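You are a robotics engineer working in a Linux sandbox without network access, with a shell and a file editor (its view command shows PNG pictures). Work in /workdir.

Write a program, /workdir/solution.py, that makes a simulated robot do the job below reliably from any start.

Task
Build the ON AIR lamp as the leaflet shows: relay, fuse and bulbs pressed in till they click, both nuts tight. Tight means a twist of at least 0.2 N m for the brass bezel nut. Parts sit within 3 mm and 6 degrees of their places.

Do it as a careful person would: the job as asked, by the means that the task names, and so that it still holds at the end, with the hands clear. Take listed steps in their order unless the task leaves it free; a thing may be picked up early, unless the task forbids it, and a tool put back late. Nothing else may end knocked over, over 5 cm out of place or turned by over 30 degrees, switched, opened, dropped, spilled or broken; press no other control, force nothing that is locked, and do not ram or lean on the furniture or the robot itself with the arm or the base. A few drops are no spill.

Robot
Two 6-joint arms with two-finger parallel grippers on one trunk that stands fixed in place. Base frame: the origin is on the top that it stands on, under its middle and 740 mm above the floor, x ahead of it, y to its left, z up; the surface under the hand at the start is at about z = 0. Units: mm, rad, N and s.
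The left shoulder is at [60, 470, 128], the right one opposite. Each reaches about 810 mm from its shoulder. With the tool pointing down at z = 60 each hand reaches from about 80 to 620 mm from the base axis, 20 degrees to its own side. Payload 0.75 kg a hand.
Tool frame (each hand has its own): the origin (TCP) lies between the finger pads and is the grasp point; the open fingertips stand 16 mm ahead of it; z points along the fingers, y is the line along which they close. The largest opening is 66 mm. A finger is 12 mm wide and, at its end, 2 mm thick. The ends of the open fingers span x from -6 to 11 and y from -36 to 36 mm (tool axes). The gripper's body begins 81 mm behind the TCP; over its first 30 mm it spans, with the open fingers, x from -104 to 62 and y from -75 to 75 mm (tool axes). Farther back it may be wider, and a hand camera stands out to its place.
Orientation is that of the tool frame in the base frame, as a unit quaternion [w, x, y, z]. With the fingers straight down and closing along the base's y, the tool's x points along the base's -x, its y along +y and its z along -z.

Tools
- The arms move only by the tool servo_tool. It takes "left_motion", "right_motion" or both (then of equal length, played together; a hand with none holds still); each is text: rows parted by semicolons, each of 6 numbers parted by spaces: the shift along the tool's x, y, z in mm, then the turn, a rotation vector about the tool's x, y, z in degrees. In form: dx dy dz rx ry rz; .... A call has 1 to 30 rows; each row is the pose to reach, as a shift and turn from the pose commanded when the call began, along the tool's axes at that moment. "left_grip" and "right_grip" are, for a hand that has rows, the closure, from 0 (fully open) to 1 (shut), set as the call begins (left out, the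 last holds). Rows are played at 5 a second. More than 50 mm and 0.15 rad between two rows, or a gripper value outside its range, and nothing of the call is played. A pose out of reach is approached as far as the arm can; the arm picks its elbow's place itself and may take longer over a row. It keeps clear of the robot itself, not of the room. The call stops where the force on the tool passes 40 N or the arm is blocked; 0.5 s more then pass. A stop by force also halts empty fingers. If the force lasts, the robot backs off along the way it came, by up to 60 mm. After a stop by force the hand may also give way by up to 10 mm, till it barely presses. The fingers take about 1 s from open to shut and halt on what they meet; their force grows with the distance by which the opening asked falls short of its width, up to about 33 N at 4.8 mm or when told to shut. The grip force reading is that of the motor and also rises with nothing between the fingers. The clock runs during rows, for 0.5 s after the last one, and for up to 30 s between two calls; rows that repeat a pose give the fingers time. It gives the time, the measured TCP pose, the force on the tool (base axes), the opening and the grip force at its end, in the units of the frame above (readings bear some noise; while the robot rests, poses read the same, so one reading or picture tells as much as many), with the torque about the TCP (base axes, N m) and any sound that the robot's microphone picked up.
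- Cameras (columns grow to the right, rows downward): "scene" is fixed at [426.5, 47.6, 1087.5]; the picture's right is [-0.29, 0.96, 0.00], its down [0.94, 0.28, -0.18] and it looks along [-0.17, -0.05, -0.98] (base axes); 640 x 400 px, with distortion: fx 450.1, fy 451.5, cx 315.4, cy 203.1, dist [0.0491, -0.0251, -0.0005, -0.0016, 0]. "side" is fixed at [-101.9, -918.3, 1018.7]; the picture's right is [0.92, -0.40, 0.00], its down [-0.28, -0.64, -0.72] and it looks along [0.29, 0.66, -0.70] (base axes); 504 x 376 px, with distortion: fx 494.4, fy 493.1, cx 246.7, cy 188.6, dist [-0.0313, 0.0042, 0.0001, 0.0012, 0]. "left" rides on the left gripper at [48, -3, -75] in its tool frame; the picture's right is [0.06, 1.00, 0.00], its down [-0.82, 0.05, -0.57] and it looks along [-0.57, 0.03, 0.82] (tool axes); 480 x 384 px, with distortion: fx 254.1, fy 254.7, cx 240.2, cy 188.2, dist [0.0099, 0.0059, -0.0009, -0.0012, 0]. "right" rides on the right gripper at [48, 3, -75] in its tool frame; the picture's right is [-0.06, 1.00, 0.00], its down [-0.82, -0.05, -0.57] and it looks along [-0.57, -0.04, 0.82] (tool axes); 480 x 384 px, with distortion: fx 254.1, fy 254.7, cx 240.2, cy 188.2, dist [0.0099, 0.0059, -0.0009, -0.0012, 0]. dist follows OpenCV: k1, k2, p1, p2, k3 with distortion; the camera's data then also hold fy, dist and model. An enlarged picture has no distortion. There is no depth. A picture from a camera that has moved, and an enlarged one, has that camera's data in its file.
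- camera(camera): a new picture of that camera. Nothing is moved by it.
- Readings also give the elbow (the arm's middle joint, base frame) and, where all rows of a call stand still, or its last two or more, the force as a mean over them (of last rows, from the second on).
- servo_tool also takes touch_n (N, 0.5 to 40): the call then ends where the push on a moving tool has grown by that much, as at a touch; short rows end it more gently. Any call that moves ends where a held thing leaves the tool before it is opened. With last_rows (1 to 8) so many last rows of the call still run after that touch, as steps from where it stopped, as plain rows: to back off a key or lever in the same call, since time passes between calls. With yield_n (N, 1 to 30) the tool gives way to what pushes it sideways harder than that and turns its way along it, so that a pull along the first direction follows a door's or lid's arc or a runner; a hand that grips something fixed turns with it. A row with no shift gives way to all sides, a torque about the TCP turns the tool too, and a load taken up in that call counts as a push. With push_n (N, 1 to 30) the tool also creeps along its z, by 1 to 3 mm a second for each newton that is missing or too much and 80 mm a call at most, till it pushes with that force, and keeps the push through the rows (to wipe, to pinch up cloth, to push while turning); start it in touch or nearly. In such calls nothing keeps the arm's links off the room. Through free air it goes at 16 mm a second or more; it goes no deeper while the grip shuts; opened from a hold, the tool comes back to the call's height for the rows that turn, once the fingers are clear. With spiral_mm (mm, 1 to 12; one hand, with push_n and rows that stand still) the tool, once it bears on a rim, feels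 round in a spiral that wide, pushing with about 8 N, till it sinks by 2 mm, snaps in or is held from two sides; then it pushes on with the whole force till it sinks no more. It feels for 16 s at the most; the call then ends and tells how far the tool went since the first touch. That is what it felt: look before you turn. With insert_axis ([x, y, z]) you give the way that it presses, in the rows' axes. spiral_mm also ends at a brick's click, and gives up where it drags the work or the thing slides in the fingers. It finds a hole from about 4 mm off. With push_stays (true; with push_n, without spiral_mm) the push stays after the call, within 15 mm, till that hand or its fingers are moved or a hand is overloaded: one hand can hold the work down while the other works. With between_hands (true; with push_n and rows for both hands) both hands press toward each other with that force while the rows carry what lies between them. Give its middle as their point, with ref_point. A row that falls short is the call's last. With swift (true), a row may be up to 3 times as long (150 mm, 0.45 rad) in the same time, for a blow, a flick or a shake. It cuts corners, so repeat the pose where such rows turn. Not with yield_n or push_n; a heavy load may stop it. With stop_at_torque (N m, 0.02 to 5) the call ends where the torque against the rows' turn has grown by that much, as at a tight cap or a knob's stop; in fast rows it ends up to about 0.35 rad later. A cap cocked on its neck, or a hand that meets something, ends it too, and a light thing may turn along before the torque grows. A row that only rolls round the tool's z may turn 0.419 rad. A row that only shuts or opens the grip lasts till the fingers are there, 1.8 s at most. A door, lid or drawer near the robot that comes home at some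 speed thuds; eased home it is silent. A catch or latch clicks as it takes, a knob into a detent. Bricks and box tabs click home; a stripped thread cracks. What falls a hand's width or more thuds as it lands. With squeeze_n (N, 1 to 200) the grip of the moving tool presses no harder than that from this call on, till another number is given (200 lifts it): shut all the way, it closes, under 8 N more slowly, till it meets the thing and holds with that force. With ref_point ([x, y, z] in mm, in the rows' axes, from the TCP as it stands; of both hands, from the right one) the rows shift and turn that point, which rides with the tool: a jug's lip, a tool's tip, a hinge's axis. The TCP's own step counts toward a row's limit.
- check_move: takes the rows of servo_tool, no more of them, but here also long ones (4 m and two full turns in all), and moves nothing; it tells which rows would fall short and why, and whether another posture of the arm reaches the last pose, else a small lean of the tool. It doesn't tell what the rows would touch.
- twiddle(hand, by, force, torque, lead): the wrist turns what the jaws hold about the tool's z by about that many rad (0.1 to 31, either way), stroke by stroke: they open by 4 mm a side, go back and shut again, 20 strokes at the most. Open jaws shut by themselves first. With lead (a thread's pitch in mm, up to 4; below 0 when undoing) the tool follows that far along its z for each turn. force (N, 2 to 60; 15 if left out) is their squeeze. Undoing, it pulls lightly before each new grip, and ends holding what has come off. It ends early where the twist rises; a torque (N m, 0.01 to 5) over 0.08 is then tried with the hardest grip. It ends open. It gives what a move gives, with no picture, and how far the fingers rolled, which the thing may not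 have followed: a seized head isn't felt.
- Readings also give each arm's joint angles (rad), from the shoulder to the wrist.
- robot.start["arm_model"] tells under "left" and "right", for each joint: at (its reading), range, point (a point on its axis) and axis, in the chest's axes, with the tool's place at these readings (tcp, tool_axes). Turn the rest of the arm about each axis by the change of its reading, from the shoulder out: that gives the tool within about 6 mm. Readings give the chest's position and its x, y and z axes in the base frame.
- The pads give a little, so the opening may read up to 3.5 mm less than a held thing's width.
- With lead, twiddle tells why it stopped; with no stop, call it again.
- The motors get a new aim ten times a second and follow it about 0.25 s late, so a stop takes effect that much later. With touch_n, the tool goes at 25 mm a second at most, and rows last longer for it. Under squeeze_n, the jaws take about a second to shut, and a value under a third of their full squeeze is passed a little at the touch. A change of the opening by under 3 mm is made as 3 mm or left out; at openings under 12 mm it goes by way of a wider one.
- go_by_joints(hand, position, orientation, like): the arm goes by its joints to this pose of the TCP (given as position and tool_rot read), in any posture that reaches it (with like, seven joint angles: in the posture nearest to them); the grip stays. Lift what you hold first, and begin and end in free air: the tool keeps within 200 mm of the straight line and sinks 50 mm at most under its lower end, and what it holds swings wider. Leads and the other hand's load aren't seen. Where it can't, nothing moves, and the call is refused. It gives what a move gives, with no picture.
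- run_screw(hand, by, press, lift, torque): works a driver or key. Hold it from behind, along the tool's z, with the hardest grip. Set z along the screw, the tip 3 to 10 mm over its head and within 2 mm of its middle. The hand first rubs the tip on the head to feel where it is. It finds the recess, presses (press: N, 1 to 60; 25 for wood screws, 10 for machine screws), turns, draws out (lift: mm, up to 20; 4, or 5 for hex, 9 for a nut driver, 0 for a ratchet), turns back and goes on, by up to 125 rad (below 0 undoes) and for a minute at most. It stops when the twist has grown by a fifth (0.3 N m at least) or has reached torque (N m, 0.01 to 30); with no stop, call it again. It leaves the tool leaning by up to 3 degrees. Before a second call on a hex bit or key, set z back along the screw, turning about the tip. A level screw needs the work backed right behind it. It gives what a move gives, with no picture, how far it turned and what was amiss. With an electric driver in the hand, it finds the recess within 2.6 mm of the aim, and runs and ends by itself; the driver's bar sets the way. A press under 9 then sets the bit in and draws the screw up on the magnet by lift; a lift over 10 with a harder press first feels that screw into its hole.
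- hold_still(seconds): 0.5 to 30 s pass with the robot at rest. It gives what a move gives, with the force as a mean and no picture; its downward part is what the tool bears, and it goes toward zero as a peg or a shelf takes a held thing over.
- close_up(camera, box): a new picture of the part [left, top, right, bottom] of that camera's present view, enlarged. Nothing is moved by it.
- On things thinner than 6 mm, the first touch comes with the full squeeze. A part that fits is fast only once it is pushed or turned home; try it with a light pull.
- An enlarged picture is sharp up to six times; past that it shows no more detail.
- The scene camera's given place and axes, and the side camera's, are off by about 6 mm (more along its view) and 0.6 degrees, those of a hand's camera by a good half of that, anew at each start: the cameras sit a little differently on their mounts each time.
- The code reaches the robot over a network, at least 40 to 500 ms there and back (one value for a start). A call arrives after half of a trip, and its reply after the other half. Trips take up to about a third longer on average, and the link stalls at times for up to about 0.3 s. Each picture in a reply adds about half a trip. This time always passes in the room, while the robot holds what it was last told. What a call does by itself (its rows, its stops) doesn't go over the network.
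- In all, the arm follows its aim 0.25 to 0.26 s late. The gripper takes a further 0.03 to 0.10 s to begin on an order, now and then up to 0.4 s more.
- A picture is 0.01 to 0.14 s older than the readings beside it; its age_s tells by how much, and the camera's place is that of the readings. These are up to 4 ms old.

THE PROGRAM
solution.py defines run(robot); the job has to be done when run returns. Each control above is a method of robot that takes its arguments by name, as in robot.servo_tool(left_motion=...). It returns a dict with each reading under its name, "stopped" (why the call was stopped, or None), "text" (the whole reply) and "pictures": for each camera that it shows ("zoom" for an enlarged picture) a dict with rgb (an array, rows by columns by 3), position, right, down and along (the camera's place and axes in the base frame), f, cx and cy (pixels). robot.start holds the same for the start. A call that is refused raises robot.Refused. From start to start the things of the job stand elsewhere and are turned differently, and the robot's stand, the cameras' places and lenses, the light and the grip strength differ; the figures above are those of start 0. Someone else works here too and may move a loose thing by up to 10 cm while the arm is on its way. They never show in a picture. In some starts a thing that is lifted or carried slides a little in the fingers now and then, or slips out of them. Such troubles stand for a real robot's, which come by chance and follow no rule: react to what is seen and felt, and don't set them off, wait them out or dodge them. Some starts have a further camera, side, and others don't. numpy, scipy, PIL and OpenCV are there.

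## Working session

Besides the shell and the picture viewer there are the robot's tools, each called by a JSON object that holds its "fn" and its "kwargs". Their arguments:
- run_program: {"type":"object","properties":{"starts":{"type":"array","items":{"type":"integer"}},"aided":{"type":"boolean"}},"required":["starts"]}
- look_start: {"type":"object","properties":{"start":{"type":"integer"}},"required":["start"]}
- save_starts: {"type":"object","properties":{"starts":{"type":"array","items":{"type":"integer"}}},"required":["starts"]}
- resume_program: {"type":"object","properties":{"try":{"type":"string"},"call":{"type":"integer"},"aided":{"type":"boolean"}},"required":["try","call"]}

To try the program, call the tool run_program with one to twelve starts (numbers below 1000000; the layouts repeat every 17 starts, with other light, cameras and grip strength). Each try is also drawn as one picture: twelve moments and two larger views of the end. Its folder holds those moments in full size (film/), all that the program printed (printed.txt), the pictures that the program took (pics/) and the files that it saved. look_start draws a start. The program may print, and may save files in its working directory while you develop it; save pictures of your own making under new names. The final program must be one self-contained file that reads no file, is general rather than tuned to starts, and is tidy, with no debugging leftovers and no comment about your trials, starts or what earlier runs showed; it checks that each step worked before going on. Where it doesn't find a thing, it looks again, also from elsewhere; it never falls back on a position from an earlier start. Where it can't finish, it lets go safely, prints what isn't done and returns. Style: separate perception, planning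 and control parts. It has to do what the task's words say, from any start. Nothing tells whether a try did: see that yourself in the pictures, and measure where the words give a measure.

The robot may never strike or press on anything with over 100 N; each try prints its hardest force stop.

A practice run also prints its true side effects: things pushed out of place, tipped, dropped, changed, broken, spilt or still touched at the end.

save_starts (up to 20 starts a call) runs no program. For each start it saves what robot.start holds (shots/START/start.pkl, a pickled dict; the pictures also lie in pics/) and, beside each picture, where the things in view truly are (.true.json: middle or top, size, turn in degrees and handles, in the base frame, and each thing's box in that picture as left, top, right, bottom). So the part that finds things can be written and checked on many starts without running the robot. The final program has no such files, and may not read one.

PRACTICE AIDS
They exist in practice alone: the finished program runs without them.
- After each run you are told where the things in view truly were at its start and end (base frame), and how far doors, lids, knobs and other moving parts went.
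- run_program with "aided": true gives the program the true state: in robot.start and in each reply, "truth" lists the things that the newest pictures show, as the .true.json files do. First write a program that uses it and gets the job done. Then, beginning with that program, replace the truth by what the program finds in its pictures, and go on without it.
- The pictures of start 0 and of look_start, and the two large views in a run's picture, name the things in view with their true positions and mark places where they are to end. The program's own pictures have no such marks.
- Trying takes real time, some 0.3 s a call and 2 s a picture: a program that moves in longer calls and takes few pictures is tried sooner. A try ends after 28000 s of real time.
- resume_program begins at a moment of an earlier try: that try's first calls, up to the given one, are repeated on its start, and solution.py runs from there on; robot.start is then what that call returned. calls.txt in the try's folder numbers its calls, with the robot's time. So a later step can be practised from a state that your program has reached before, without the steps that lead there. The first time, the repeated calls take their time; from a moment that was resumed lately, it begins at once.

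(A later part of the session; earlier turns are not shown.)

```bash
cd /workdir; cat src/f_motion.py src/j_job.py
```

```text
# ======================================================================================
# Control, part 2: moving the soft arms. Each joint trails its command by a sag and by a
# friction band, so the commands lead the wanted angles by what the readings have shown.
# ======================================================================================

class Setback(Exception):
    """A step did not work; the caller looks again and tries anew."""


def quaternion(T):
    x, y, z, w = Rotation.from_matrix(T[:3, :3]).as_quat()
    return [float(w), float(x), float(y), float(z)]


JOINT_GRAIN, JOINT_SCATTER = np.radians(0.03), np.radians(0.12)
STIFFNESS = np.array([80.0, 265.0, 265.0, 67.0, 67.0, 9.5])  # N m for each radian that a joint trails.


class Trail:
    """How far each joint's command must lead it: an offset, a share of its load, and its friction."""

    def __init__(self, chain):
        self.chain = chain
        self.terms = np.radians([[0, 0, 0.13], [0, -0.13, 0.66], [0, -0.16, 0.38],
                                 [0, -0.5, 0.1], [0, -0.3, 0.2], [0, 0, 0.17]])
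        spread = np.radians([[0.03, 0, 0.05], [0.2, 0.04, 0.15], [0.15, 0.06, 0.1],
                             [0.05, 0.5, 0.05], [0.05, 0.3, 0.07], [0.05, 0, 0.07]])
        self.covariance = np.array([np.diag(row ** 2) for row in spread])

    def features(self, q, way):
        return np.stack([np.ones(6), self.chain.weight_torques(q), way * np.ones(6)], 1)

    def lead(self, q, way=0.0):
        return (self.terms * self.features(q, way)).sum(1)

    def learn(self, q, way, lead):
        for j, f in enumerate(self.features(q, way)):
            if way[j]:
                self.covariance[j, 0, 0] += np.radians(0.02) ** 2
                gain = self.covariance[j] @ f / (f @ self.covariance[j] @ f + JOINT_SCATTER ** 2)
                self.terms[j] += gain * np.clip(lead[j] - self.terms[j] @ f, -0.008, 0.008)
                self.covariance[j] -= np.outer(gain, f @ self.covariance[j])


class Arm:
    """The state of one arm: what it reads and what it was told."""

    def __init__(self, name, start):
        self.name, self.side = name, 1 if name == "left" else -1
        self.chain = Chain(start["arm_model"][name], np.array(start["chest position"]))
        self.trail = Trail(self.chain)
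        self.read(start)
        self.aim, self.aim_known = self.q + self.trail.lead(self.q), False
        mount = inverse(self.chain.forward(self.q)) @ View(start["pictures"][name]).given
        self.calibration = Calibration(self.chain, np.eye(4), mount)

    def read(self, reply):
        """Takes in a reply; the joint angles are sharpened with the finer reading of the tool's place."""
        self.all_joints = np.array(reply[self.name + "_joint angles"], float)
        q = self.all_joints[JOINTS]
        w, x, y, z = reply[self.name + "_tool_rot"]
        read = pose(reply[self.name + "_position"], Rotation.from_quat([x, y, z, w]).as_matrix())
        weights = np.r_[np.full(3, 1 / 0.12), np.full(3, 1 / np.radians(0.06))]
        error = difference(read, self.chain.forward(q))
        J = self.chain.jacobian(q) * weights[:, None]
        self.q = q + np.linalg.solve(J.T @ J + np.eye(6) / 0.0005 ** 2,
                                     J.T @ (weights * np.r_[error[:3], np.radians(error[3:])]))
        self.width = float(reply[self.name + "_grip_width"])
        self.force = np.array(reply[self.name + "_wrist_force"], float)  # DEV
        self.torque = np.array(reply[self.name + "_ft_torque"], float)

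    @property
    def tool(self):
        return self.calibration.tool(self.q)

    @property
    def shoulder(self):
        return apply(self.calibration.base, self.chain.shoulder)

    @property
    def roll(self):
        """The last joint's angle about the tool's z, in degrees."""
        return np.degrees(self.chain.sense * self.q[5])

    @property
    def twist(self):
        """The torque about the tool's z (N m) by the last joint's give, without its friction."""
        return STIFFNESS[5] * (self.chain.sense * (self.aim - self.q)[5] - self.trail.terms[5, 2])

    def joints(self, T):
        q = self.calibration.joints(T)
        if q is None:
            raise Setback("a pose is out of reach")
        return q

    def commands(self, path):
        """The commands that draw the joints along a path of angles, and the way each turns last."""
        aims, before, way = [], self.q, np.zeros(6)
        for q in path:
            moving = np.abs(q - before) > JOINT_GRAIN
            way, before = np.where(moving, np.sign(q - before), way), np.where(moving, q, before)
            aims.append(before + self.trail.lead(before, way))
        return aims, way

    def correction(self, goal, weights, point):
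        """The joint step toward a pose that turns as few joints as it can, since each adds scatter."""
        tool = self.tool
        error = difference(goal @ shift(*point), tool @ shift(*point)) * weights
        J = np.stack([difference(self.calibration.tool(self.q + d) @ shift(*point), tool @ shift(*point))
                      for d in np.eye(6) * 1e-3], 1) * 1e3 * weights[:, None]
        best = (np.inf, None)
        for chosen in list(itertools.product((False, True), repeat=6))[1:]:
            part, step = J[:, chosen], np.zeros(6)
            step[list(chosen)] = np.linalg.solve(part.T @ part + 100 * np.eye(sum(chosen)), part.T @ error)
            cost = ((error - J @ step) ** 2).sum() + 0.25 * ((part * JOINT_SCATTER) ** 2).sum()
            best = min(best, (cost, step), key=lambda pair: pair[0])
        return best[1], np.linalg.norm(error)

    def pushing(self, T, point, force):
        """The command with which the tool, held up at T, pushes straight down with a point that rides with it."""
        q, tool = self.joints(T), self.calibration.tool
        torques = force * np.array([apply(tool(q) - tool(q + d), point)[2] for d in np.eye(6) * 1e-3])
        return q + self.trail.lead(q, 0.5 * np.tanh(torques / 0.3)) + torques / STIFFNESS

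    def paced(self, aims):
        """These commands, with more put in between wherever a row would step too far."""
        rows = []
        for a, b in zip([self.aim] + aims, aims):
            step = difference(self.chain.forward(b), self.chain.forward(a))
            size = max(np.linalg.norm(step[:3]) / 45, np.linalg.norm(step[3:]) / (8 if (a - b)[:5].any() else 23.5))
            rows += list(np.linspace(a, b, int(size) + 2)[1:])
        return rows

    def rows(self, aims):
        to_command = inverse(self.chain.forward(self.aim))
        return ";".join(" ".join(f"{v:.3f}" for v in to_vector(to_command @ self.chain.forward(aim)))
                        for aim in aims)


class Rig:
    """Both arms, the cameras and the microphone; a click is put down to the subject of the work in hand."""

    def __init__(self, robot):
        self.robot, self.subject, self.clicked = robot, None, set()
        self.arms = [Arm(name, robot.start) for name in ("left", "right")]
        self.gains = {name: white_balance(robot.start["pictures"][name]) for name in ("scene", "left", "right")}

    def call(self, tool, **arguments):
        try:
            self.reply = getattr(self.robot, tool)(**arguments)
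        except self.robot.Refused as refusal:
            raise Setback(f"{tool} was refused: {refusal}")
        for arm in self.arms:
            arm.read(self.reply)
        if any(line.startswith("heard") and ("snap" in line or "click" in line)
               for line in self.reply["text"].splitlines()):
            self.clicked.add(self.subject)
        dev_call(self, tool, arguments)  # DEV
        return self.reply

    def play(self, arm, aims, grip=None, **options):
        """Sends one arm its commands, joint angles for each row; gives why it was stopped, or None."""
        aims = arm.paced(list(aims))
        if grip is not None:
            options[arm.name + "_grip"] = float(np.clip(1 - grip / WIDEST, 0, 1))
        for first in range(0, len(aims), 30):
            part = aims[first:first + 30]
            stopped = self.call("servo_tool", **{arm.name + "_motion": arm.rows(part)}, **options)["stopped"]
            arm.aim = part[-1]
            if stopped or "push_n" in options:
                arm.aim, arm.aim_known = arm.q, False
                self.resume(arm)
            if stopped:
                return stopped
        return None

    def resume(self, arm):
        """After a call that set its own commands, gives the arm one that the program knows, where it stands."""
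        if not arm.aim_known:
            aim = arm.q + arm.trail.lead(arm.q)
            before = arm.tool  # DEV
            T = arm.chain.forward(aim)
            with contextlib.suppress(Setback):
                self.call("go_by_joints", hand=arm.name, position=[float(v) for v in T[:3, 3]],
                          orientation=quaternion(T), like=[float(v) for v in arm.all_joints])
                arm.aim, arm.aim_known = aim, True
            dev_note("resume", arm.aim_known, difference(arm.tool, before)[:3])  # DEV

    def follow(self, arm, path, free=True, **options):
        """Draws an arm along a path of joint angles; in free air the trail is learnt from it."""
        (aims, way), before = arm.commands(path), arm.q
        stopped = self.play(arm, aims + aims[-1:], **options)
        if stopped:
            raise Setback(f"the arm was stopped: {stopped}")
        if np.abs(arm.q - arm.aim).max() > 0.08:
            arm.aim_known = False
            self.resume(arm)
            raise Setback("the arm fell short of its way")
        if free and arm.aim_known:
            arm.trail.learn(arm.q, way * (way * (arm.q - before) > 3 * JOINT_GRAIN), arm.aim - arm.q)

    def glide(self, arm, goal, stride=20.0, **options):
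        """Moves the tool along a straight line."""
        v = difference(goal, arm.tool)
        count = int(np.ceil(max(np.linalg.norm(v[:3]) / stride, np.linalg.norm(v[3:]) / 4, 1)))
        self.follow(arm, [arm.joints(moved(arm.tool, v * k / count)) for k in range(1, count + 1)], **options)

    def settle(self, arm, goal, tolerance, point, weights=(1, 1, 0.6, 0.4, 0.4, 0.4), tries=12):
        """Corrects the tool until a point that rides with it is where the goal has it; gives the error left."""
        extra = np.zeros(6)
        for attempt in range(tries + 1):
            (step, error), before = arm.correction(goal, np.array(weights), point), arm.q
            if error < tolerance * (1 + 0.05 * attempt) or attempt == tries:
                SETTLES.append((attempt, error))  # DEV
                return error
            extra = extra * (extra * step > 0)
            stopped = self.play(arm, [arm.q + step + arm.trail.lead(arm.q, np.sign(step)) + extra])
            if stopped:
                raise Setback(f"the arm was stopped: {stopped}")
            stuck = np.abs(arm.q - before) < 0.4 * np.abs(step)
            extra = stuck * np.clip(extra + np.sign(step) * 0.7 * JOINT_SCATTER, -0.008, 0.008)

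    def push(self, arm, T, point, force):
        """Builds up a push straight down."""
        aim = arm.pushing(T, point, force)
        self.play(arm, list(np.linspace(arm.aim, aim, 4)[1:]) + [aim] * 2)

    def relax(self, arm):
        """Takes off whatever the tool pushes with, where it stands."""
        self.play(arm, [arm.q + arm.trail.lead(arm.q)] * 2)

    def swing(self, arm, stops):
        """Turns the joints evenly from one set of angles to the next."""
        path = []
        for a, b in zip([arm.q] + stops, stops):
            tools = [arm.chain.forward(a + share * (b - a)) for share in np.linspace(0, 1, 13)]
            steps = np.array([difference(T, before) for before, T in zip(tools, tools[1:])])
            pace = max(np.linalg.norm(steps[:, :3], axis=1).max() / 32, np.linalg.norm(steps[:, 3:], axis=1).max() / 6)
            count = int(np.ceil(12 * pace * 1.2)) + 1
            ease = np.interp(np.arange(1, count + 1) / count, [0, 0.15, 0.85, 1], [0, 0.09, 0.91, 1])
            path += [a + share * (b - a) for share in ease]
        self.follow(arm, path)

    def grip(self, arm, width):
        """Sets the opening while the arm stands still."""
        self.play(arm, [arm.aim] * 3, grip=width)

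    def roll(self, arm, angle, stride, **options):
        """Turns the hand about its own axis by the last joint alone; gives why it was stopped, or None."""
        step = np.eye(6)[5] * arm.chain.sense * np.radians(angle)
        count = int(np.ceil(abs(angle) / stride))
        return self.play(arm, [arm.aim + step * min(k / count, 1) for k in range(1, count + 3)], **options)

    def picture(self, camera, box=None):
        if box is None:
            picture = self.robot.camera(camera=camera)["pictures"][camera]
        else:
            picture = self.robot.close_up(camera=camera, box=[int(v) for v in box])["pictures"]["zoom"]
        return dict(picture, gains=self.gains[camera])


TRAILS, SETTLES = [], []  # DEV
def dev_call(rig, tool, arguments):  # DEV
    rig.count = getattr(rig, "count", 0) + 1  # DEV
    extra = [l for l in rig.reply["text"].split("\n") if not l.startswith(("left_", "right_", "chest", "time_s", "left joints", "right joints", "stops so far"))]  # DEV
    far = [(a.name, np.degrees(a.q).round(0), np.degrees(a.aim - a.q).round(1)) for a in rig.arms if tool == "hold_still" and np.abs(a.aim - a.q).max() > 0.05]  # DEV
    if extra or far: print("   [%.0f %s] %s %s" % (rig.reply["time_s"], tool, " | ".join(extra)[:400], far or ""))  # DEV


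# ======================================================================================
# The job.
# ======================================================================================

TRIES = 7
TROUBLES = (Setback, ValueError, IndexError, QhullError, cv2.error)  # All but the first: a fit that broke down.


class Job:
    """The leaflet's steps in their order; after a setback it looks again and goes on."""

    def __init__(self, robot):
        self.rig = Rig(robot)
        self.bench = Bench(self.rig)
        self.worker = Worker(self.bench)
        self.open_seats = [list(step) for step in STEPS]
        self.stale = True

    def attempt(self, action, *arguments):
        """Tells whether an action worked; if not, the hands are made free and the bench will be surveyed anew."""
        try:
            action(*arguments)
            return True
        except TROUBLES as trouble:
            print(f"Setback: {trouble}.")
            if not isinstance(trouble, Setback): import traceback; print(traceback.format_exc())  # DEV
        self.stale = True
        for _ in range(3):
            try:
                self.worker.recover()
                break
            except TROUBLES as trouble:
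                print(f"While freeing the hand: {trouble}.")
        return False

    def look_around(self):
        if self.stale:
            self.bench.survey()
            self.stale = False

    def prepare(self):
        for arm in self.rig.arms:
            self.rig.resume(arm)
        self.look_around()
        for arm in self.rig.arms:
            if not arm.calibration.proven:
                self.bench.calibrate(arm)

    def choose(self, seat, step):
        """The part for a seat. Like parts go to like seats in their order along the lamp."""
        self.look_around()
        for thing in self.bench.things:
            if thing.seat is seat:
                return thing
        if not self.bench.loose(seat):
            self.bench.survey()
        if not self.bench.loose(seat):
            self.bench.search(seat)
        parts = sorted(self.bench.loose(seat), key=lambda part: part.middle[1])
        if not parts:
            raise Setback(f"no {seat} is in sight")
        rank = sum(other.kind is seat.kind and other.letter == seat.letter and other.T[1, 3] < seat.T[1, 3]
                   for other in step)
        return min(parts, key=lambda part: (not self.bench.stands_in(part, seat, 6), part.failures,
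                                            abs(parts.index(part) - rank)))

    def fill(self, seat, step):
        part, self.rig.subject = self.choose(seat, step), seat
        print("SEAT", seat, seat.T[:2, 3], "t=%.0f" % self.rig.reply["time_s"])  # DEV
        if not part.seat:
            part.failures += 1
            self.worker.bring(part, seat)
        if not part.seat:
            self.worker.insert(seat)
        self.worker.secure(part, seat)

    def complete(self, step):
        """Fills the seats of one step; tells whether all are filled."""
        failures = {seat: 0 for seat in step}
        while step:
            dev_checkpoint(self)  # DEV
            seat = min(step, key=lambda seat: failures[seat] // 2)
            if failures[seat] >= TRIES:
                return False
            if self.attempt(self.fill, seat, step):
                step.remove(seat)
            else:
                failures[seat] += 1
        return True

    def withdraw(self):
        for arm in self.rig.arms:
            self.bench.park(arm)

    def run(self):
        if any(self.attempt(self.prepare) for _ in range(3)):
            all(self.complete(step) for step in self.open_seats)
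        any(self.attempt(self.withdraw) for _ in range(3))
        missing = [str(seat) for step in self.open_seats for seat in step]
        print("Not done: " + ", ".join(missing) + "." if missing else "The lamp is built.")


def run(robot):
    Job(robot).run()
```

```bash
cd /workdir; cat src/h_bench.py; cat dev/harness.py dev/core.py; cat src/z_dev.py
```

```text
# ======================================================================================
# Perception, part 3: keeping track of the things on the bench.
# ======================================================================================

AREA = np.array([[-160, -520], [320, 520]])
# Where each hand's camera looks to learn the arm: x, y toward its own side, distance, turn and lean.
SURVEY_LOOKS = ((40, 110, 230, 0, 0), (150, 260, 230, -70, 0), (20, 100, 190, 80, 0), (0, 40, 190, 20, -35),
                (160, 280, 210, 30, -20), (100, 60, 210, -100, 10), (10, 110, 180, -30, 25), (0, 120, 170, 160, 0))

SEARCH_SPOTS = [(x, side * y) for side in (1, -1) for y in (380, 220, 60) for x in (190, 40, -110)]


class Bench:
    """What the program knows of the things, and the looks by which it learns it."""

    def __init__(self, rig):
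        self.rig, self.scene, self.heaps, self.misses, self.alarms = rig, None, [], [], []
        self.looks, self.spots = SURVEY_LOOKS, itertools.cycle(SEARCH_SPOTS)
        self.things = [Thing(BOARD, np.eye(4)), Thing(BASE, np.eye(4)), Thing(GRID, shift(110, 0, MAT_TOP)),
                       Thing(BEZEL, shift(RAILS[0][0], 0, MAT_TOP + 8))]

    def loose(self, seat):
        """The known parts that would suit a seat."""
        return [thing for thing in self.things
                if thing.kind is seat.kind and thing.letter == seat.letter and not thing.seat]

    def others(self, part):
        return [thing for thing in self.things if thing is not part]

    def carrier(self, seat):
        return next(thing for thing in self.things if thing.kind is seat.carrier)

    def place_of(self, seat):
        return self.carrier(seat).T @ seat.T

    def stands_in(self, part, seat, slack=0.0):
        """Whether a bulb, the fuse or the relay stands in this socket, be it home or not."""
        off = (part.T - self.place_of(seat))[:3, 3]
        return seat.kind in PINS and angle_between(part.T[:3, 2], UP) < 10 + 2 * slack \
            and np.linalg.norm(off[:2]) < 2.5 + slack and off[2] < seat.entry - 1 + slack

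    def space(self, without=None):
        return Space(self.rig.arms, self.others(without), self.heaps)

    def travel(self, arm, q, grasp=None):
        """Takes the arm to these joint angles on a free way."""
        way = self.space(grasp and grasp.part).way(arm, q, grasp and grasp.held)
        if way is None:
            raise Setback("there is no free way for the arm")
        self.rig.swing(arm, way)

    def open_hand(self, arm):
        """Opens the fingers as far as there is room, to clear the camera's view."""
        space = self.space()
        for width in np.arange(WIDEST, arm.width + 3, -8):
            if space.free(arm.tool, mitten(width), 3):
                return self.rig.grip(arm, width)

    def park(self, arm):
        """Takes the arm to its own side, out of the fixed camera's view and the other arm's way."""
        q = arm.chain.solve(shift(260, 560 * arm.side, 220) @ DOWN)
        if np.abs(q - arm.q).max() > 0.05:
            if self.scene is None:
                self.rig.swing(arm, [q])
            else:
                self.travel(arm, q)

    def employ(self, arm):
        for other in self.rig.arms:
            if other is not arm:
                self.park(other)

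    def survey(self):
        """Finds the lamp, and every part that is not fitted yet, with the fixed camera."""
        for arm in self.rig.arms:
            self.park(arm)
        whole = View(self.rig.picture("scene"), self.scene)
        if self.scene is None:
            whole.T = inverse(find_board(whole, self.things)) @ whole.given
        points = [(x, y, 15) for x in range(*AREA[:, 0], 30) for y in range(*AREA[:, 1], 30)]
        tiles = [View(self.rig.picture("scene", box), whole.T) for box in tile_boxes(whole, np.array(points), 3)]
        if self.scene is None:
            self.place_cameras(whole, tiles)
        plan = Plan(tiles, *AREA)
        for view in tiles:
            view.level = plan.level
        self.heaps = find_heaps(whole)
        self.follow_frames(whole, tiles)
        self.things = [thing for thing in self.things if thing.seat or thing.kind not in PARTS
                       or still_there(thing, tiles, near(self.things[:4], thing.middle))]
        self.things += find_parts(plan, self.things, self.unlikely)
        dev_things(self)  # DEV

    def unlikely(self, point):
        """Whether a place lies on a heap, or close looks have twice found nothing there."""
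        return sum(np.linalg.norm((point - miss)[:2]) < 10 for miss in self.misses) > 1 \
            or any(heap.clearance(np.array([[*point[:2], 40]]))[0] < -18 for heap in self.heaps)

    def place_cameras(self, whole, tiles):
        """Ties the fixed camera, and through it the robot, to the board."""
        pivot = (90, 0, 20)
        camera, _ = fit_camera(tiles, whole.T, self.things, (), [10, 10, 10, 1, 1, 1], (12, 8, 5, 4), pivot)
        camera, fit = fit_camera(tiles, camera, self.things[:2], self.things[2:], [5, 5, 5, 0.5, 0.5, 0.5], (4, 3, 2),
                                 pivot)
        if fit.support < 0.5:
            raise Setback("the lamp's base is not in sight")
        self.scene = camera
        for view in tiles + [whole]:
            view.T = camera
        base = camera @ inverse(whole.given)
        for arm in self.rig.arms:
            arm.calibration.base = level(base)

    def follow_frames(self, whole, tiles):
        """Finds the lamp by its topmost frame, and the frames that are still loose."""
        frames = self.things[1:4]
        top = [thing for thing in frames if thing.fitted][-1]
        for thing in [top] + [thing for thing in frames if not thing.fitted]:
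            screens = [other for other in self.others(thing) if other.kind is LENS and other.fitted
                       or other.kind not in PARTS and not (other.fitted and thing.fitted)]
            found, support = find_frame(thing, whole, tiles, screens)
            motion = found.T @ inverse(thing.T)
            dev_note("frame", thing, support, to_vector(inverse(thing.T) @ found.T))  # DEV
            if thing is not top:
                thing.T = found.T
            elif support > 0.6 and top.displacement(level(motion)) > 3:
                self.move_lamp(level(motion))

    def move_lamp(self, motion):
        if self.things[1].displacement(motion) > 2.4: dev_note("LAMP MOVED", to_vector(motion))  # DEV
        for thing in self.things:
            if thing.fitted or thing.seat:
                thing.T = motion @ thing.T

    def search(self, seat):
        """Looks over the table with the hands' cameras, on from where the last search ended, for a seat's part."""
        for _ in SEARCH_SPOTS:
            point = np.array([*next(self.spots), MAT_TOP])
            arm = self.rig.arms[0 if point[1] > 0 else 1]
            self.employ(arm)
            way = self.space().way_to_view(arm, point, 270, view_cost(arm, [], 0, 45))
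            if way:
                self.rig.swing(arm, way)
                self.open_hand(arm)
                plan = Plan([self.look(arm)], point[:2] - 170, point[:2] + 170)
                self.things += find_parts(plan, self.things, self.unlikely)
            if self.loose(seat):
                return
        self.misses = []

    def look(self, arm, grasp=None, learn=True):
        """A view from the hand's camera. What it shows of the board and the base refines the arm's calibration."""
        self.rig.call("hold_still", seconds=0.5)
        calibration = arm.calibration
        view = View(self.rig.picture(arm.name), calibration.camera(arm.q))
        riding = [Thing(fingers(round(arm.width), 1.5), np.eye(4))] + ([grasp.held] if grasp else [])
        doubt = calibration.doubt(arm.q)
        marks = self.things[:4 if doubt[1] > 0.4 else 2]

        def screens(camera):
            tool = camera @ inverse(calibration.seat())
            return [thing.at(tool @ thing.T) for thing in riding] + [
                thing for thing in self.others(grasp and grasp.part) if thing not in marks]
        DEVSTATE["look"] = ""  # DEV
        if learn:
            if calibration.proven:
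                self.watch_lamp(view, screens(view.T))
            camera, fit = locate_hand_camera(view, doubt, marks, screens)
            dev_look(self, arm, view, camera, fit)  # DEV
            if fit.support > 0.7 and fit.count > 60:
                calibration.add(arm.q, camera, 4 * fit.covariance)
        view.T = calibration.camera(arm.q)
        view.screens = [riding[0].at(arm.tool)]
        return view

    def watch_things(self, view, part, held=()):
        """Raises a setback, once for each place, where a view shows that a loose thing other than this part moved."""
        for thing in near(self.others(part)[1:], view.T[:3, 3], 260):
            if not (thing.fitted or thing.seat or any(np.linalg.norm(thing.middle - at) < 8 for at in self.alarms)):
                screens = view.screens + list(held) + [other for other in self.others(part)[1:] if other is not thing]
                if has_left(thing, view, screens):
                    self.alarms.append(thing.middle)
                    raise Setback(f"the {thing} has been moved")

    def move_by_stud(self, seat, point):
        """The lamp was drawn by a nut's stud to this point; it turned about the other stud."""
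        here, other = self.place_of(seat)[:3, 3], apply(self.things[1].T, -seat.T[:3, 3])
        self.move_lamp(shift(*point[:2]) @ turn(z=heading(point - other) - heading(here - other)) @ shift(*-here[:2]))

    def watch_lamp(self, view, screens):
        """The lamp stands loose on the mat; follows it where a view shows clearly that it has slid."""
        base = self.things[1]
        shown = apply(base.T, Trace(*entries(view, view.T, [base], screens)[0]).points)
        if len(shown) < 40:
            return

        def motion_to(thing):
            motion = level(thing.T) @ inverse(level(base.T))
            return motion, np.linalg.norm(apply(motion, shown) - shown, axis=1).mean()
        found, fit = measure_frame(base, view, screens, False)
        if fit.count > 80 and fit.support < 0.9:
            found, fit = measure_frame(base, view, screens, True)
        if motion_to(found)[1] > 1.0:
            found, fit = fit_thing(found, [view], screens, (1.5, 1.5, 1.5, 0.3, 0.3, 0.5))
        motion, slide = motion_to(found)
        certain = 4 * np.sqrt(fit.covariance[0, 0] + fit.covariance[1, 1] + 9 * fit.covariance[5, 5])
        if fit.count > 80 and fit.support > 0.75 and slide > 1.5 and base.displacement(motion) > max(2.5, certain):
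            self.move_lamp(motion)

    def calibrate(self, arm):
        """Learns where the arm truly is, from views of the board in different postures."""
        arm.calibration.forget()
        for x, y, distance, yaw, lean in self.looks:
            seat = arm.calibration.seat()
            camera = turn(z=yaw * arm.side) @ turn(y=lean) @ DOWN @ pose(rotation=seat[:3, :3])
            tool = shift(*((x, y * arm.side, 20) - distance * camera[:3, 2])) @ camera @ inverse(seat)
            tool[2, 3] = max(tool[2, 3], 130)
            q, _ = posture(arm, tool)
            if q is not None:
                self.rig.swing(arm, [q])
                self.look(arm)
        self.park(arm)
        arm.calibration.proven = arm.calibration.agreeing() >= 5
        dev_note("agreeing", arm.calibration.agreeing())  # DEV
        if not arm.calibration.proven:
            self.looks = self.looks[2:] + self.looks[:2]
            raise Setback(f"the {arm.name} hand's camera does not find the board")

    def view_of(self, arm, part, earlier, slant=0, leeway=45):
        """A view of a part from close by, from another direction than the earlier views."""
        way = self.space().way_to_view(arm, part.middle, 165 if part.kind in PARTS else 230,
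                                       view_cost(arm, earlier, slant, leeway))
        if way is None:
            raise Setback(f"the {part} cannot be looked at")
        self.rig.swing(arm, way)
        self.open_hand(arm)
        view = self.look(arm)
        self.watch_things(view, part)
        return view

    def examine(self, arm, part):
        """Measures where a loose part lies, from two sides; gives the views."""
        views, screens = [], near(self.others(part), part.middle, 70 if part.kind in PARTS else 250)
        for _ in range(2):
            views.append(self.view_of(arm, part, views))
        found, score = measure_loose(part, views, screens)
        if 0.15 < score < 0.6:
            third = self.view_of(arm, part, views)
            for pair in [[view, third] for view in views]:
                found, score, views = max((found, score, views), (*measure_loose(part, pair, screens), pair),
                                          key=lambda option: option[1])
        dev_fit("examine", part, found, score, views, screens)  # DEV
        if score < 0.55:
            if part.kind in PARTS:
                self.misses.append(part.middle)
                self.things.remove(part)
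            raise Setback(f"the {part} is not where it was seen")
        part.T = found.T
        return views

    def in_hand(self, grasp, learn=True):
        """Measures anew how a part sits in the fingers; gives the view."""
        arm = grasp.arm
        view = self.look(arm, grasp, learn)
        if arm.width < 0.5 * grasp.hold.width:
            raise Setback(f"the {grasp.part} has slipped out of the fingers")
        found, score = measure_held(grasp.placed, arm.tool, view)
        dev_fit("in hand", grasp.placed, found, score, [view], [], arm.tool)  # DEV
        if score < 0.4:
            raise Setback(f"the {grasp.part} is not in the fingers as it was taken")
        grasp.held = found.at(inverse(arm.tool) @ found.T)
        return view

    def on_stud(self, arm, nut, seat):
        """Measures where a nut stands between the open fingers; the lamp has come along with it."""
        view, screens = self.look(arm, learn=False), near(self.others(nut)[2:], nut.middle)
        options = [fit_thing(nut, [view], screens, (reach, reach, 0.5, 0.3, 0.3, 0.3), reach > 2)
                   for reach in (1.5, 4.0)]
        found, fit = max(options, key=lambda option: option[1].support + 0.05 * (option is options[0]))
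        dev_fit("on stud", nut, found, judge(found, fit, view, screens), [view], screens)  # DEV
        if judge(found, fit, view, screens) < 0.45:
            raise Setback("the nut is not between the fingers")
        self.move_by_stud(seat, found.T[:3, 3])
        nut.T = shift(*found.T[:3, 3])

    def sight_seat(self, seat, view, part):
        """Where one view shows a seat to be; the part is in the picture as given."""
        carrier = self.carrier(seat)
        screens = [part] + [thing for thing in self.things if thing.fitted and thing is not carrier]
        found, fit = measure_frame(carrier, view, screens, False)
        if fit.count > 40 and fit.support < 0.75:
            found, fit = measure_frame(carrier, view, screens, True)
            if fit.support < 0.45:
                raise Setback("the lamp is not where it was")
        goal = level(found.T @ inverse(carrier.T)) @ self.place_of(seat)
        dev_note("seat", goal[:2, 3] - self.place_of(seat)[:2, 3], fit.support, fit.count)  # DEV
        return goal

    def inspect(self, arm, part, seat):
        """How high a part that was let go stands over its seat, by slanting views."""
        views = []
        for _ in range(2):
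            views.append(self.view_of(arm, part, views, 45, 15))
            goal = self.sight_seat(seat, views[-1], part)
            expected = part.at(nearest_alike(part, goal, part.T))
            screens = near(self.others(part), part.middle, 70 if part.kind in PARTS else 250)
            found, score = measure_seated(expected, views, screens, seat.entry)
            dev_fit("inspect", expected, found, score, views, screens)  # DEV
            if score > 0.6:
                break
        if score < 0.45:
            part.seat = None
            raise Setback(f"the {part} is not in its seat")
        part.T = found.T
        base = part.shape.corners[0]
        return float((apply(found.T, base) - apply(expected.T, base))[:, 2].max())


from core import *
import core
KINDS={k.name:k for k in (BOARD,BASE,GRID,BEZEL,BULB,FUSE,RELAY,NUT,LENS)}
class Counter:
    def __init__(s,robot,n=0): s._r=robot; s.n=n; s.start=robot.start; s.Refused=robot.Refused; s.truth=None
    def __getattr__(s,name):
        f=getattr(s._r,name)
        def g(**k):
            s.n+=1; r=f(**k)
            if r.get('truth'): s.truth=r['truth']['things'] if isinstance(r['truth'],dict) else r['truth']
            return r
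        return g
def restore(robot,path):
    C=pickle.load(open(glob.glob('/workdir/runs/'+path)[0],'rb'))
    rig=Rig.__new__(Rig); rig.robot=Counter(robot,C['n']); rig.arms=C['arms']; rig.subject=None; rig.gains=C.get('gains',dict(scene=1.0,left=1.0,right=1.0)); rig.clicked={sum(STEPS,[])[k] for k in C.get('clicked',C.get('wclicks',[]))}; rig.reply={'time_s':0}
    for a in rig.arms: a.calibration.proven=True
    job=Job.__new__(Job); job.rig=rig; job.bench=b=Bench(rig); job.worker=Worker(b); job.stale=C['stale']
    b.scene=C['scene']; b.misses=C['misses']; b.heaps=[Shape().solid(h) for h in C.get('heaps',[])]; b.alarms=C.get('alarms',[]); b.things=[]
    ALL=sum(STEPS,[]); job.worker.arm=next((a for a in rig.arms if a.name==C['arm']),None)
    for k,T,l,f,n,se in C['things']:
        t=Thing(KINDS[k],T,l); t.fitted=f; t.failures=n; t.seat=None if se is None else ALL[se]; b.things.append(t)
    job.open_seats=[[STEPS[k][i] for i in s] for k,s in enumerate(C['seats'])]
    return job
def whole(robot):
    go(Job(Counter(robot)))
class Enough(Exception): pass
def go(job,limit=float(os.environ.get('L',0)) or None,nsteps=None):
    t=time.time(); sys.stdout.reconfigure(line_buffering=True)
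    if nsteps: job.open_seats=job.open_seats[:nsteps]
    ck=core.dev_checkpoint
    def check(j):
        if os.path.exists('/workdir/STOP'): raise Enough
        ck(j)
    core.dev_checkpoint=check
    try: job.run()
    except Enough: print('cut short')
    print('real %.0f cpu %.0f'%(time.time()-t,time.process_time())); print(' '*4000)

def pad():
    print('.\n'*1500)
import sys,glob,pickle,os,time; sys.path.insert(0,'/workdir/dev')
for _f in sorted(glob.glob('/workdir/src/*.py')): exec(compile(open(_f).read(),_f,'exec'))
np.set_printoptions(precision=2,suppress=True,linewidth=170)
def draw(entries,scale=1,gamma=False):
    out={}
    for e in entries:
        v=e[0]; rgb=(np.sqrt(v.rgb/255.)*255).astype(np.uint8) if gamma else v.rgb
        im=out.setdefault(id(v),cv2.resize(rgb,None,fx=scale,fy=scale,interpolation=cv2.INTER_CUBIC))
        t=Trace(*e,spacing=6/scale)
        for u,w in (t.pixels+0.5)*scale-0.5:
            cv2.circle(im,(int(round(u*16)),int(round(w*16))),10,(255,0,255),-1,cv2.LINE_AA,4)
    return [np.ascontiguousarray(i[:,:,::-1]) for i in out.values()]
from mont import mont
DEVSTATE = dict(n=0, save=True)  # DEV
def dev_note(*a):  # DEV
    print("     ", *[np.round(x, 2) if isinstance(x, (float, np.ndarray)) else x for x in a])  # DEV
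def dev_things(bench):  # DEV
    print("   survey:", " ".join(f"{t.letter or t.kind.name[:2]}{t.middle[:2].round().astype(int)}".replace(" ", ",") for t in bench.things[1:] if not t.fitted))  # DEV
def dev_look(bench, arm, view, camera, fit):  # DEV
    e = difference(camera @ inverse(arm.calibration.seat()), arm.tool)  # DEV
    DEVSTATE["look"] = "cal %.1f/%.2f(%.2f,%d)" % (np.linalg.norm(e[:3]), np.linalg.norm(e[3:]), fit.support, fit.count)  # DEV
    if len(arm.calibration.sightings) < 8: print("      ", DEVSTATE["look"], end="")  # DEV
def dev_plan(part, leg):  # DEV
    take, put, last = leg  # DEV
    print(f"   plan {part}: {take.arm.name} lean {take.hold.lean}{'B' if put.tool[2, 0] < 0 else 'A'} w{take.hold.width} gap {take.gap} G{to_vector(inverse(take.hold.G))[:3].round(1)} cost {take.cost:.1f}+{take.hold.cost:.1f}+{put.cost:.1f}", "" if last else f"stopover {put.T[:3, 3].round()}")  # DEV
def dev_fit(label, before, found, score, views, screens, axes=np.eye(4)):  # DEV
    d = axes[:3, :3].T @ (found.middle - before.middle); r = axes[:3, :3].T @ (np.degrees(np.cross(before.T[:3, 2], found.T[:3, 2])) if not found.kind.period else difference(found.T, before.T)[3:])  # DEV
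    DEVSTATE["n"] += 1  # DEV
    print(f"      #{DEVSTATE['n']} {label} {found} score {score:.2f} moved {d.round(1)} {r.round(1)} {DEVSTATE.get('look')}".replace("  ", " "))  # DEV
    ims = []  # DEV
    if score > 0.72: return  # DEV
    import pickle, copy; vs = [copy.copy(v) for v in views]  # DEV
    for v in vs: v.tone = None; v._maps = {}; v.screens = [(t.shape.corners, t.T) for t in v.screens]  # DEV
    pickle.dump((label, found.kind.name, found.letter, before.T, found.T, vs, axes), open(f"fit{DEVSTATE['n']:03d}.pkl", "wb"))  # DEV
    for v in views:  # DEV
        big = found.kind not in PARTS; k = 1.2 if big else 3  # DEV
        im = cv2.resize(v.rgb, None, fx=k, fy=k, interpolation=cv2.INTER_CUBIC)[:, :, ::-1].copy()  # DEV
        for u, w in (Trace(*entries(v, v.T, [found], v.screens + screens)[0], spacing=3).pixels + 0.5) * k - 0.5:  # DEV
            cv2.circle(im, (int(round(u * 16)), int(round(w * 16))), 12, (255, 0, 255), -1, cv2.LINE_AA, 4)  # DEV
        if not big:  # DEV
            u, w = np.clip(v.project(found.middle)[0], 0, v.size).astype(int) * k  # DEV
            im = cv2.copyMakeBorder(im, 240, 240, 240, 240, 0)[w:w + 480, u:u + 480]  # DEV
        ims.append(im)  # DEV
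    for j, im in enumerate(ims): cv2.imwrite(f"fit{DEVSTATE['n']:03d}{'abcd'[j]}.jpg", im)  # DEV
def dev_checkpoint(job):  # DEV
    n = getattr(job.rig.robot, "n", None)  # DEV
    if isinstance(n, int):  # DEV
        import pickle  # DEV
        pickle.dump(dict(n=n, arms=job.rig.arms, gains=job.rig.gains, clicked=[sum(STEPS, []).index(s) for s in job.rig.clicked if s], scene=job.bench.scene, stale=job.stale, arm=job.worker.arm and job.worker.arm.name, misses=job.bench.misses, heaps=[h.corners[0] for h in job.bench.heaps], alarms=job.bench.alarms, things=[(t.kind.name, t.T, t.letter, t.fitted, t.failures, t.seat and sum(STEPS, []).index(t.seat)) for t in job.bench.things], seats=[[STEPS[k].index(s) for s in step] for k, step in enumerate(job.open_seats)]), open(f"ck{n:04d}.pkl", "wb"))  # DEV
        print("ck", n, end=" ")  # DEV
```

```bash
cd /workdir; ls -t dev | head -50; ls shots | wc -l; nproc; cat dev/build.py; cat dev/ed.py; for s in 106 108 109; do echo == $s; cat runs/043_start$s/printed.txt | cut -c1-250 | head -20; done
```

```text
lint.py
__pycache__
harness.py
synth.py
sum.sh
build.py
ed.py
lensfit.py
show.sh
job1.py
plan1.py
layouts.pkl
det1.py
det3.py
det2.py
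t3.py
pl.py
sv.py
surveys.pkl
items_lens.pkl
items_bulb.pkl
ba2.py
exp.py
cal1.py
core.py
t2.py
plot.py
kin1.py
hand1.pkl
t1.py
dims.pkl
ba1.py
hand1.py
rect.py
dl.py
mont.py
117
2
import sys
ORDER='a_geom c_kit b_vision d_find h_bench g_plan e_arm f_motion i_skills j_job'.split()
if len(sys.argv)>1 and sys.argv[1]=='dev':
    open('/workdir/solution.py','w').write("import sys; sys.path.insert(0,'/workdir/dev')\nfrom harness import *\ndef run(robot):\n    whole(robot)\n")
else:
    import re
    s=''.join(l for f in ORDER for l in open(f'/workdir/src/{f}.py') if not l.rstrip().endswith('# DEV'))
    s=re.sub(r'\n{4,}','\n\n\n',s).rstrip()+'\n'
    open(sys.argv[1] if len(sys.argv)>1 else '/workdir/solution.py','w').write(s); print(s.count('\n'),'lines')
def sub(f,a,b):
    f='/workdir/src/'+f; s=open(f).read(); assert s.count(a)==1,(f,a,s.count(a)); open(f,'w').write(s.replace(a,b))
def cut(f,a,b,new):
    """replace from a up to (not including) b"""
    f='/workdir/src/'+f; s=open(f).read(); assert s.count(a)==1,(f,a,s.count(a)); i=s.index(a); j=len(s) if b is None else s.index(b,i+1)
    open(f,'w').write(s[:i]+new+s[j:])
== 106
Setback: the relay does not go into its seat.
Setback: the lens O is not where it was seen.
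The lamp is built.
== 108
Setback: the relay has moved.
Setback: the arm was stopped: stopped in row 6 (left hand): the held thing left the tool; the commanded pose is now the measured one.
The lamp is built.
== 109
Setback: the lens I is not where it was seen.
The lamp is built.
```

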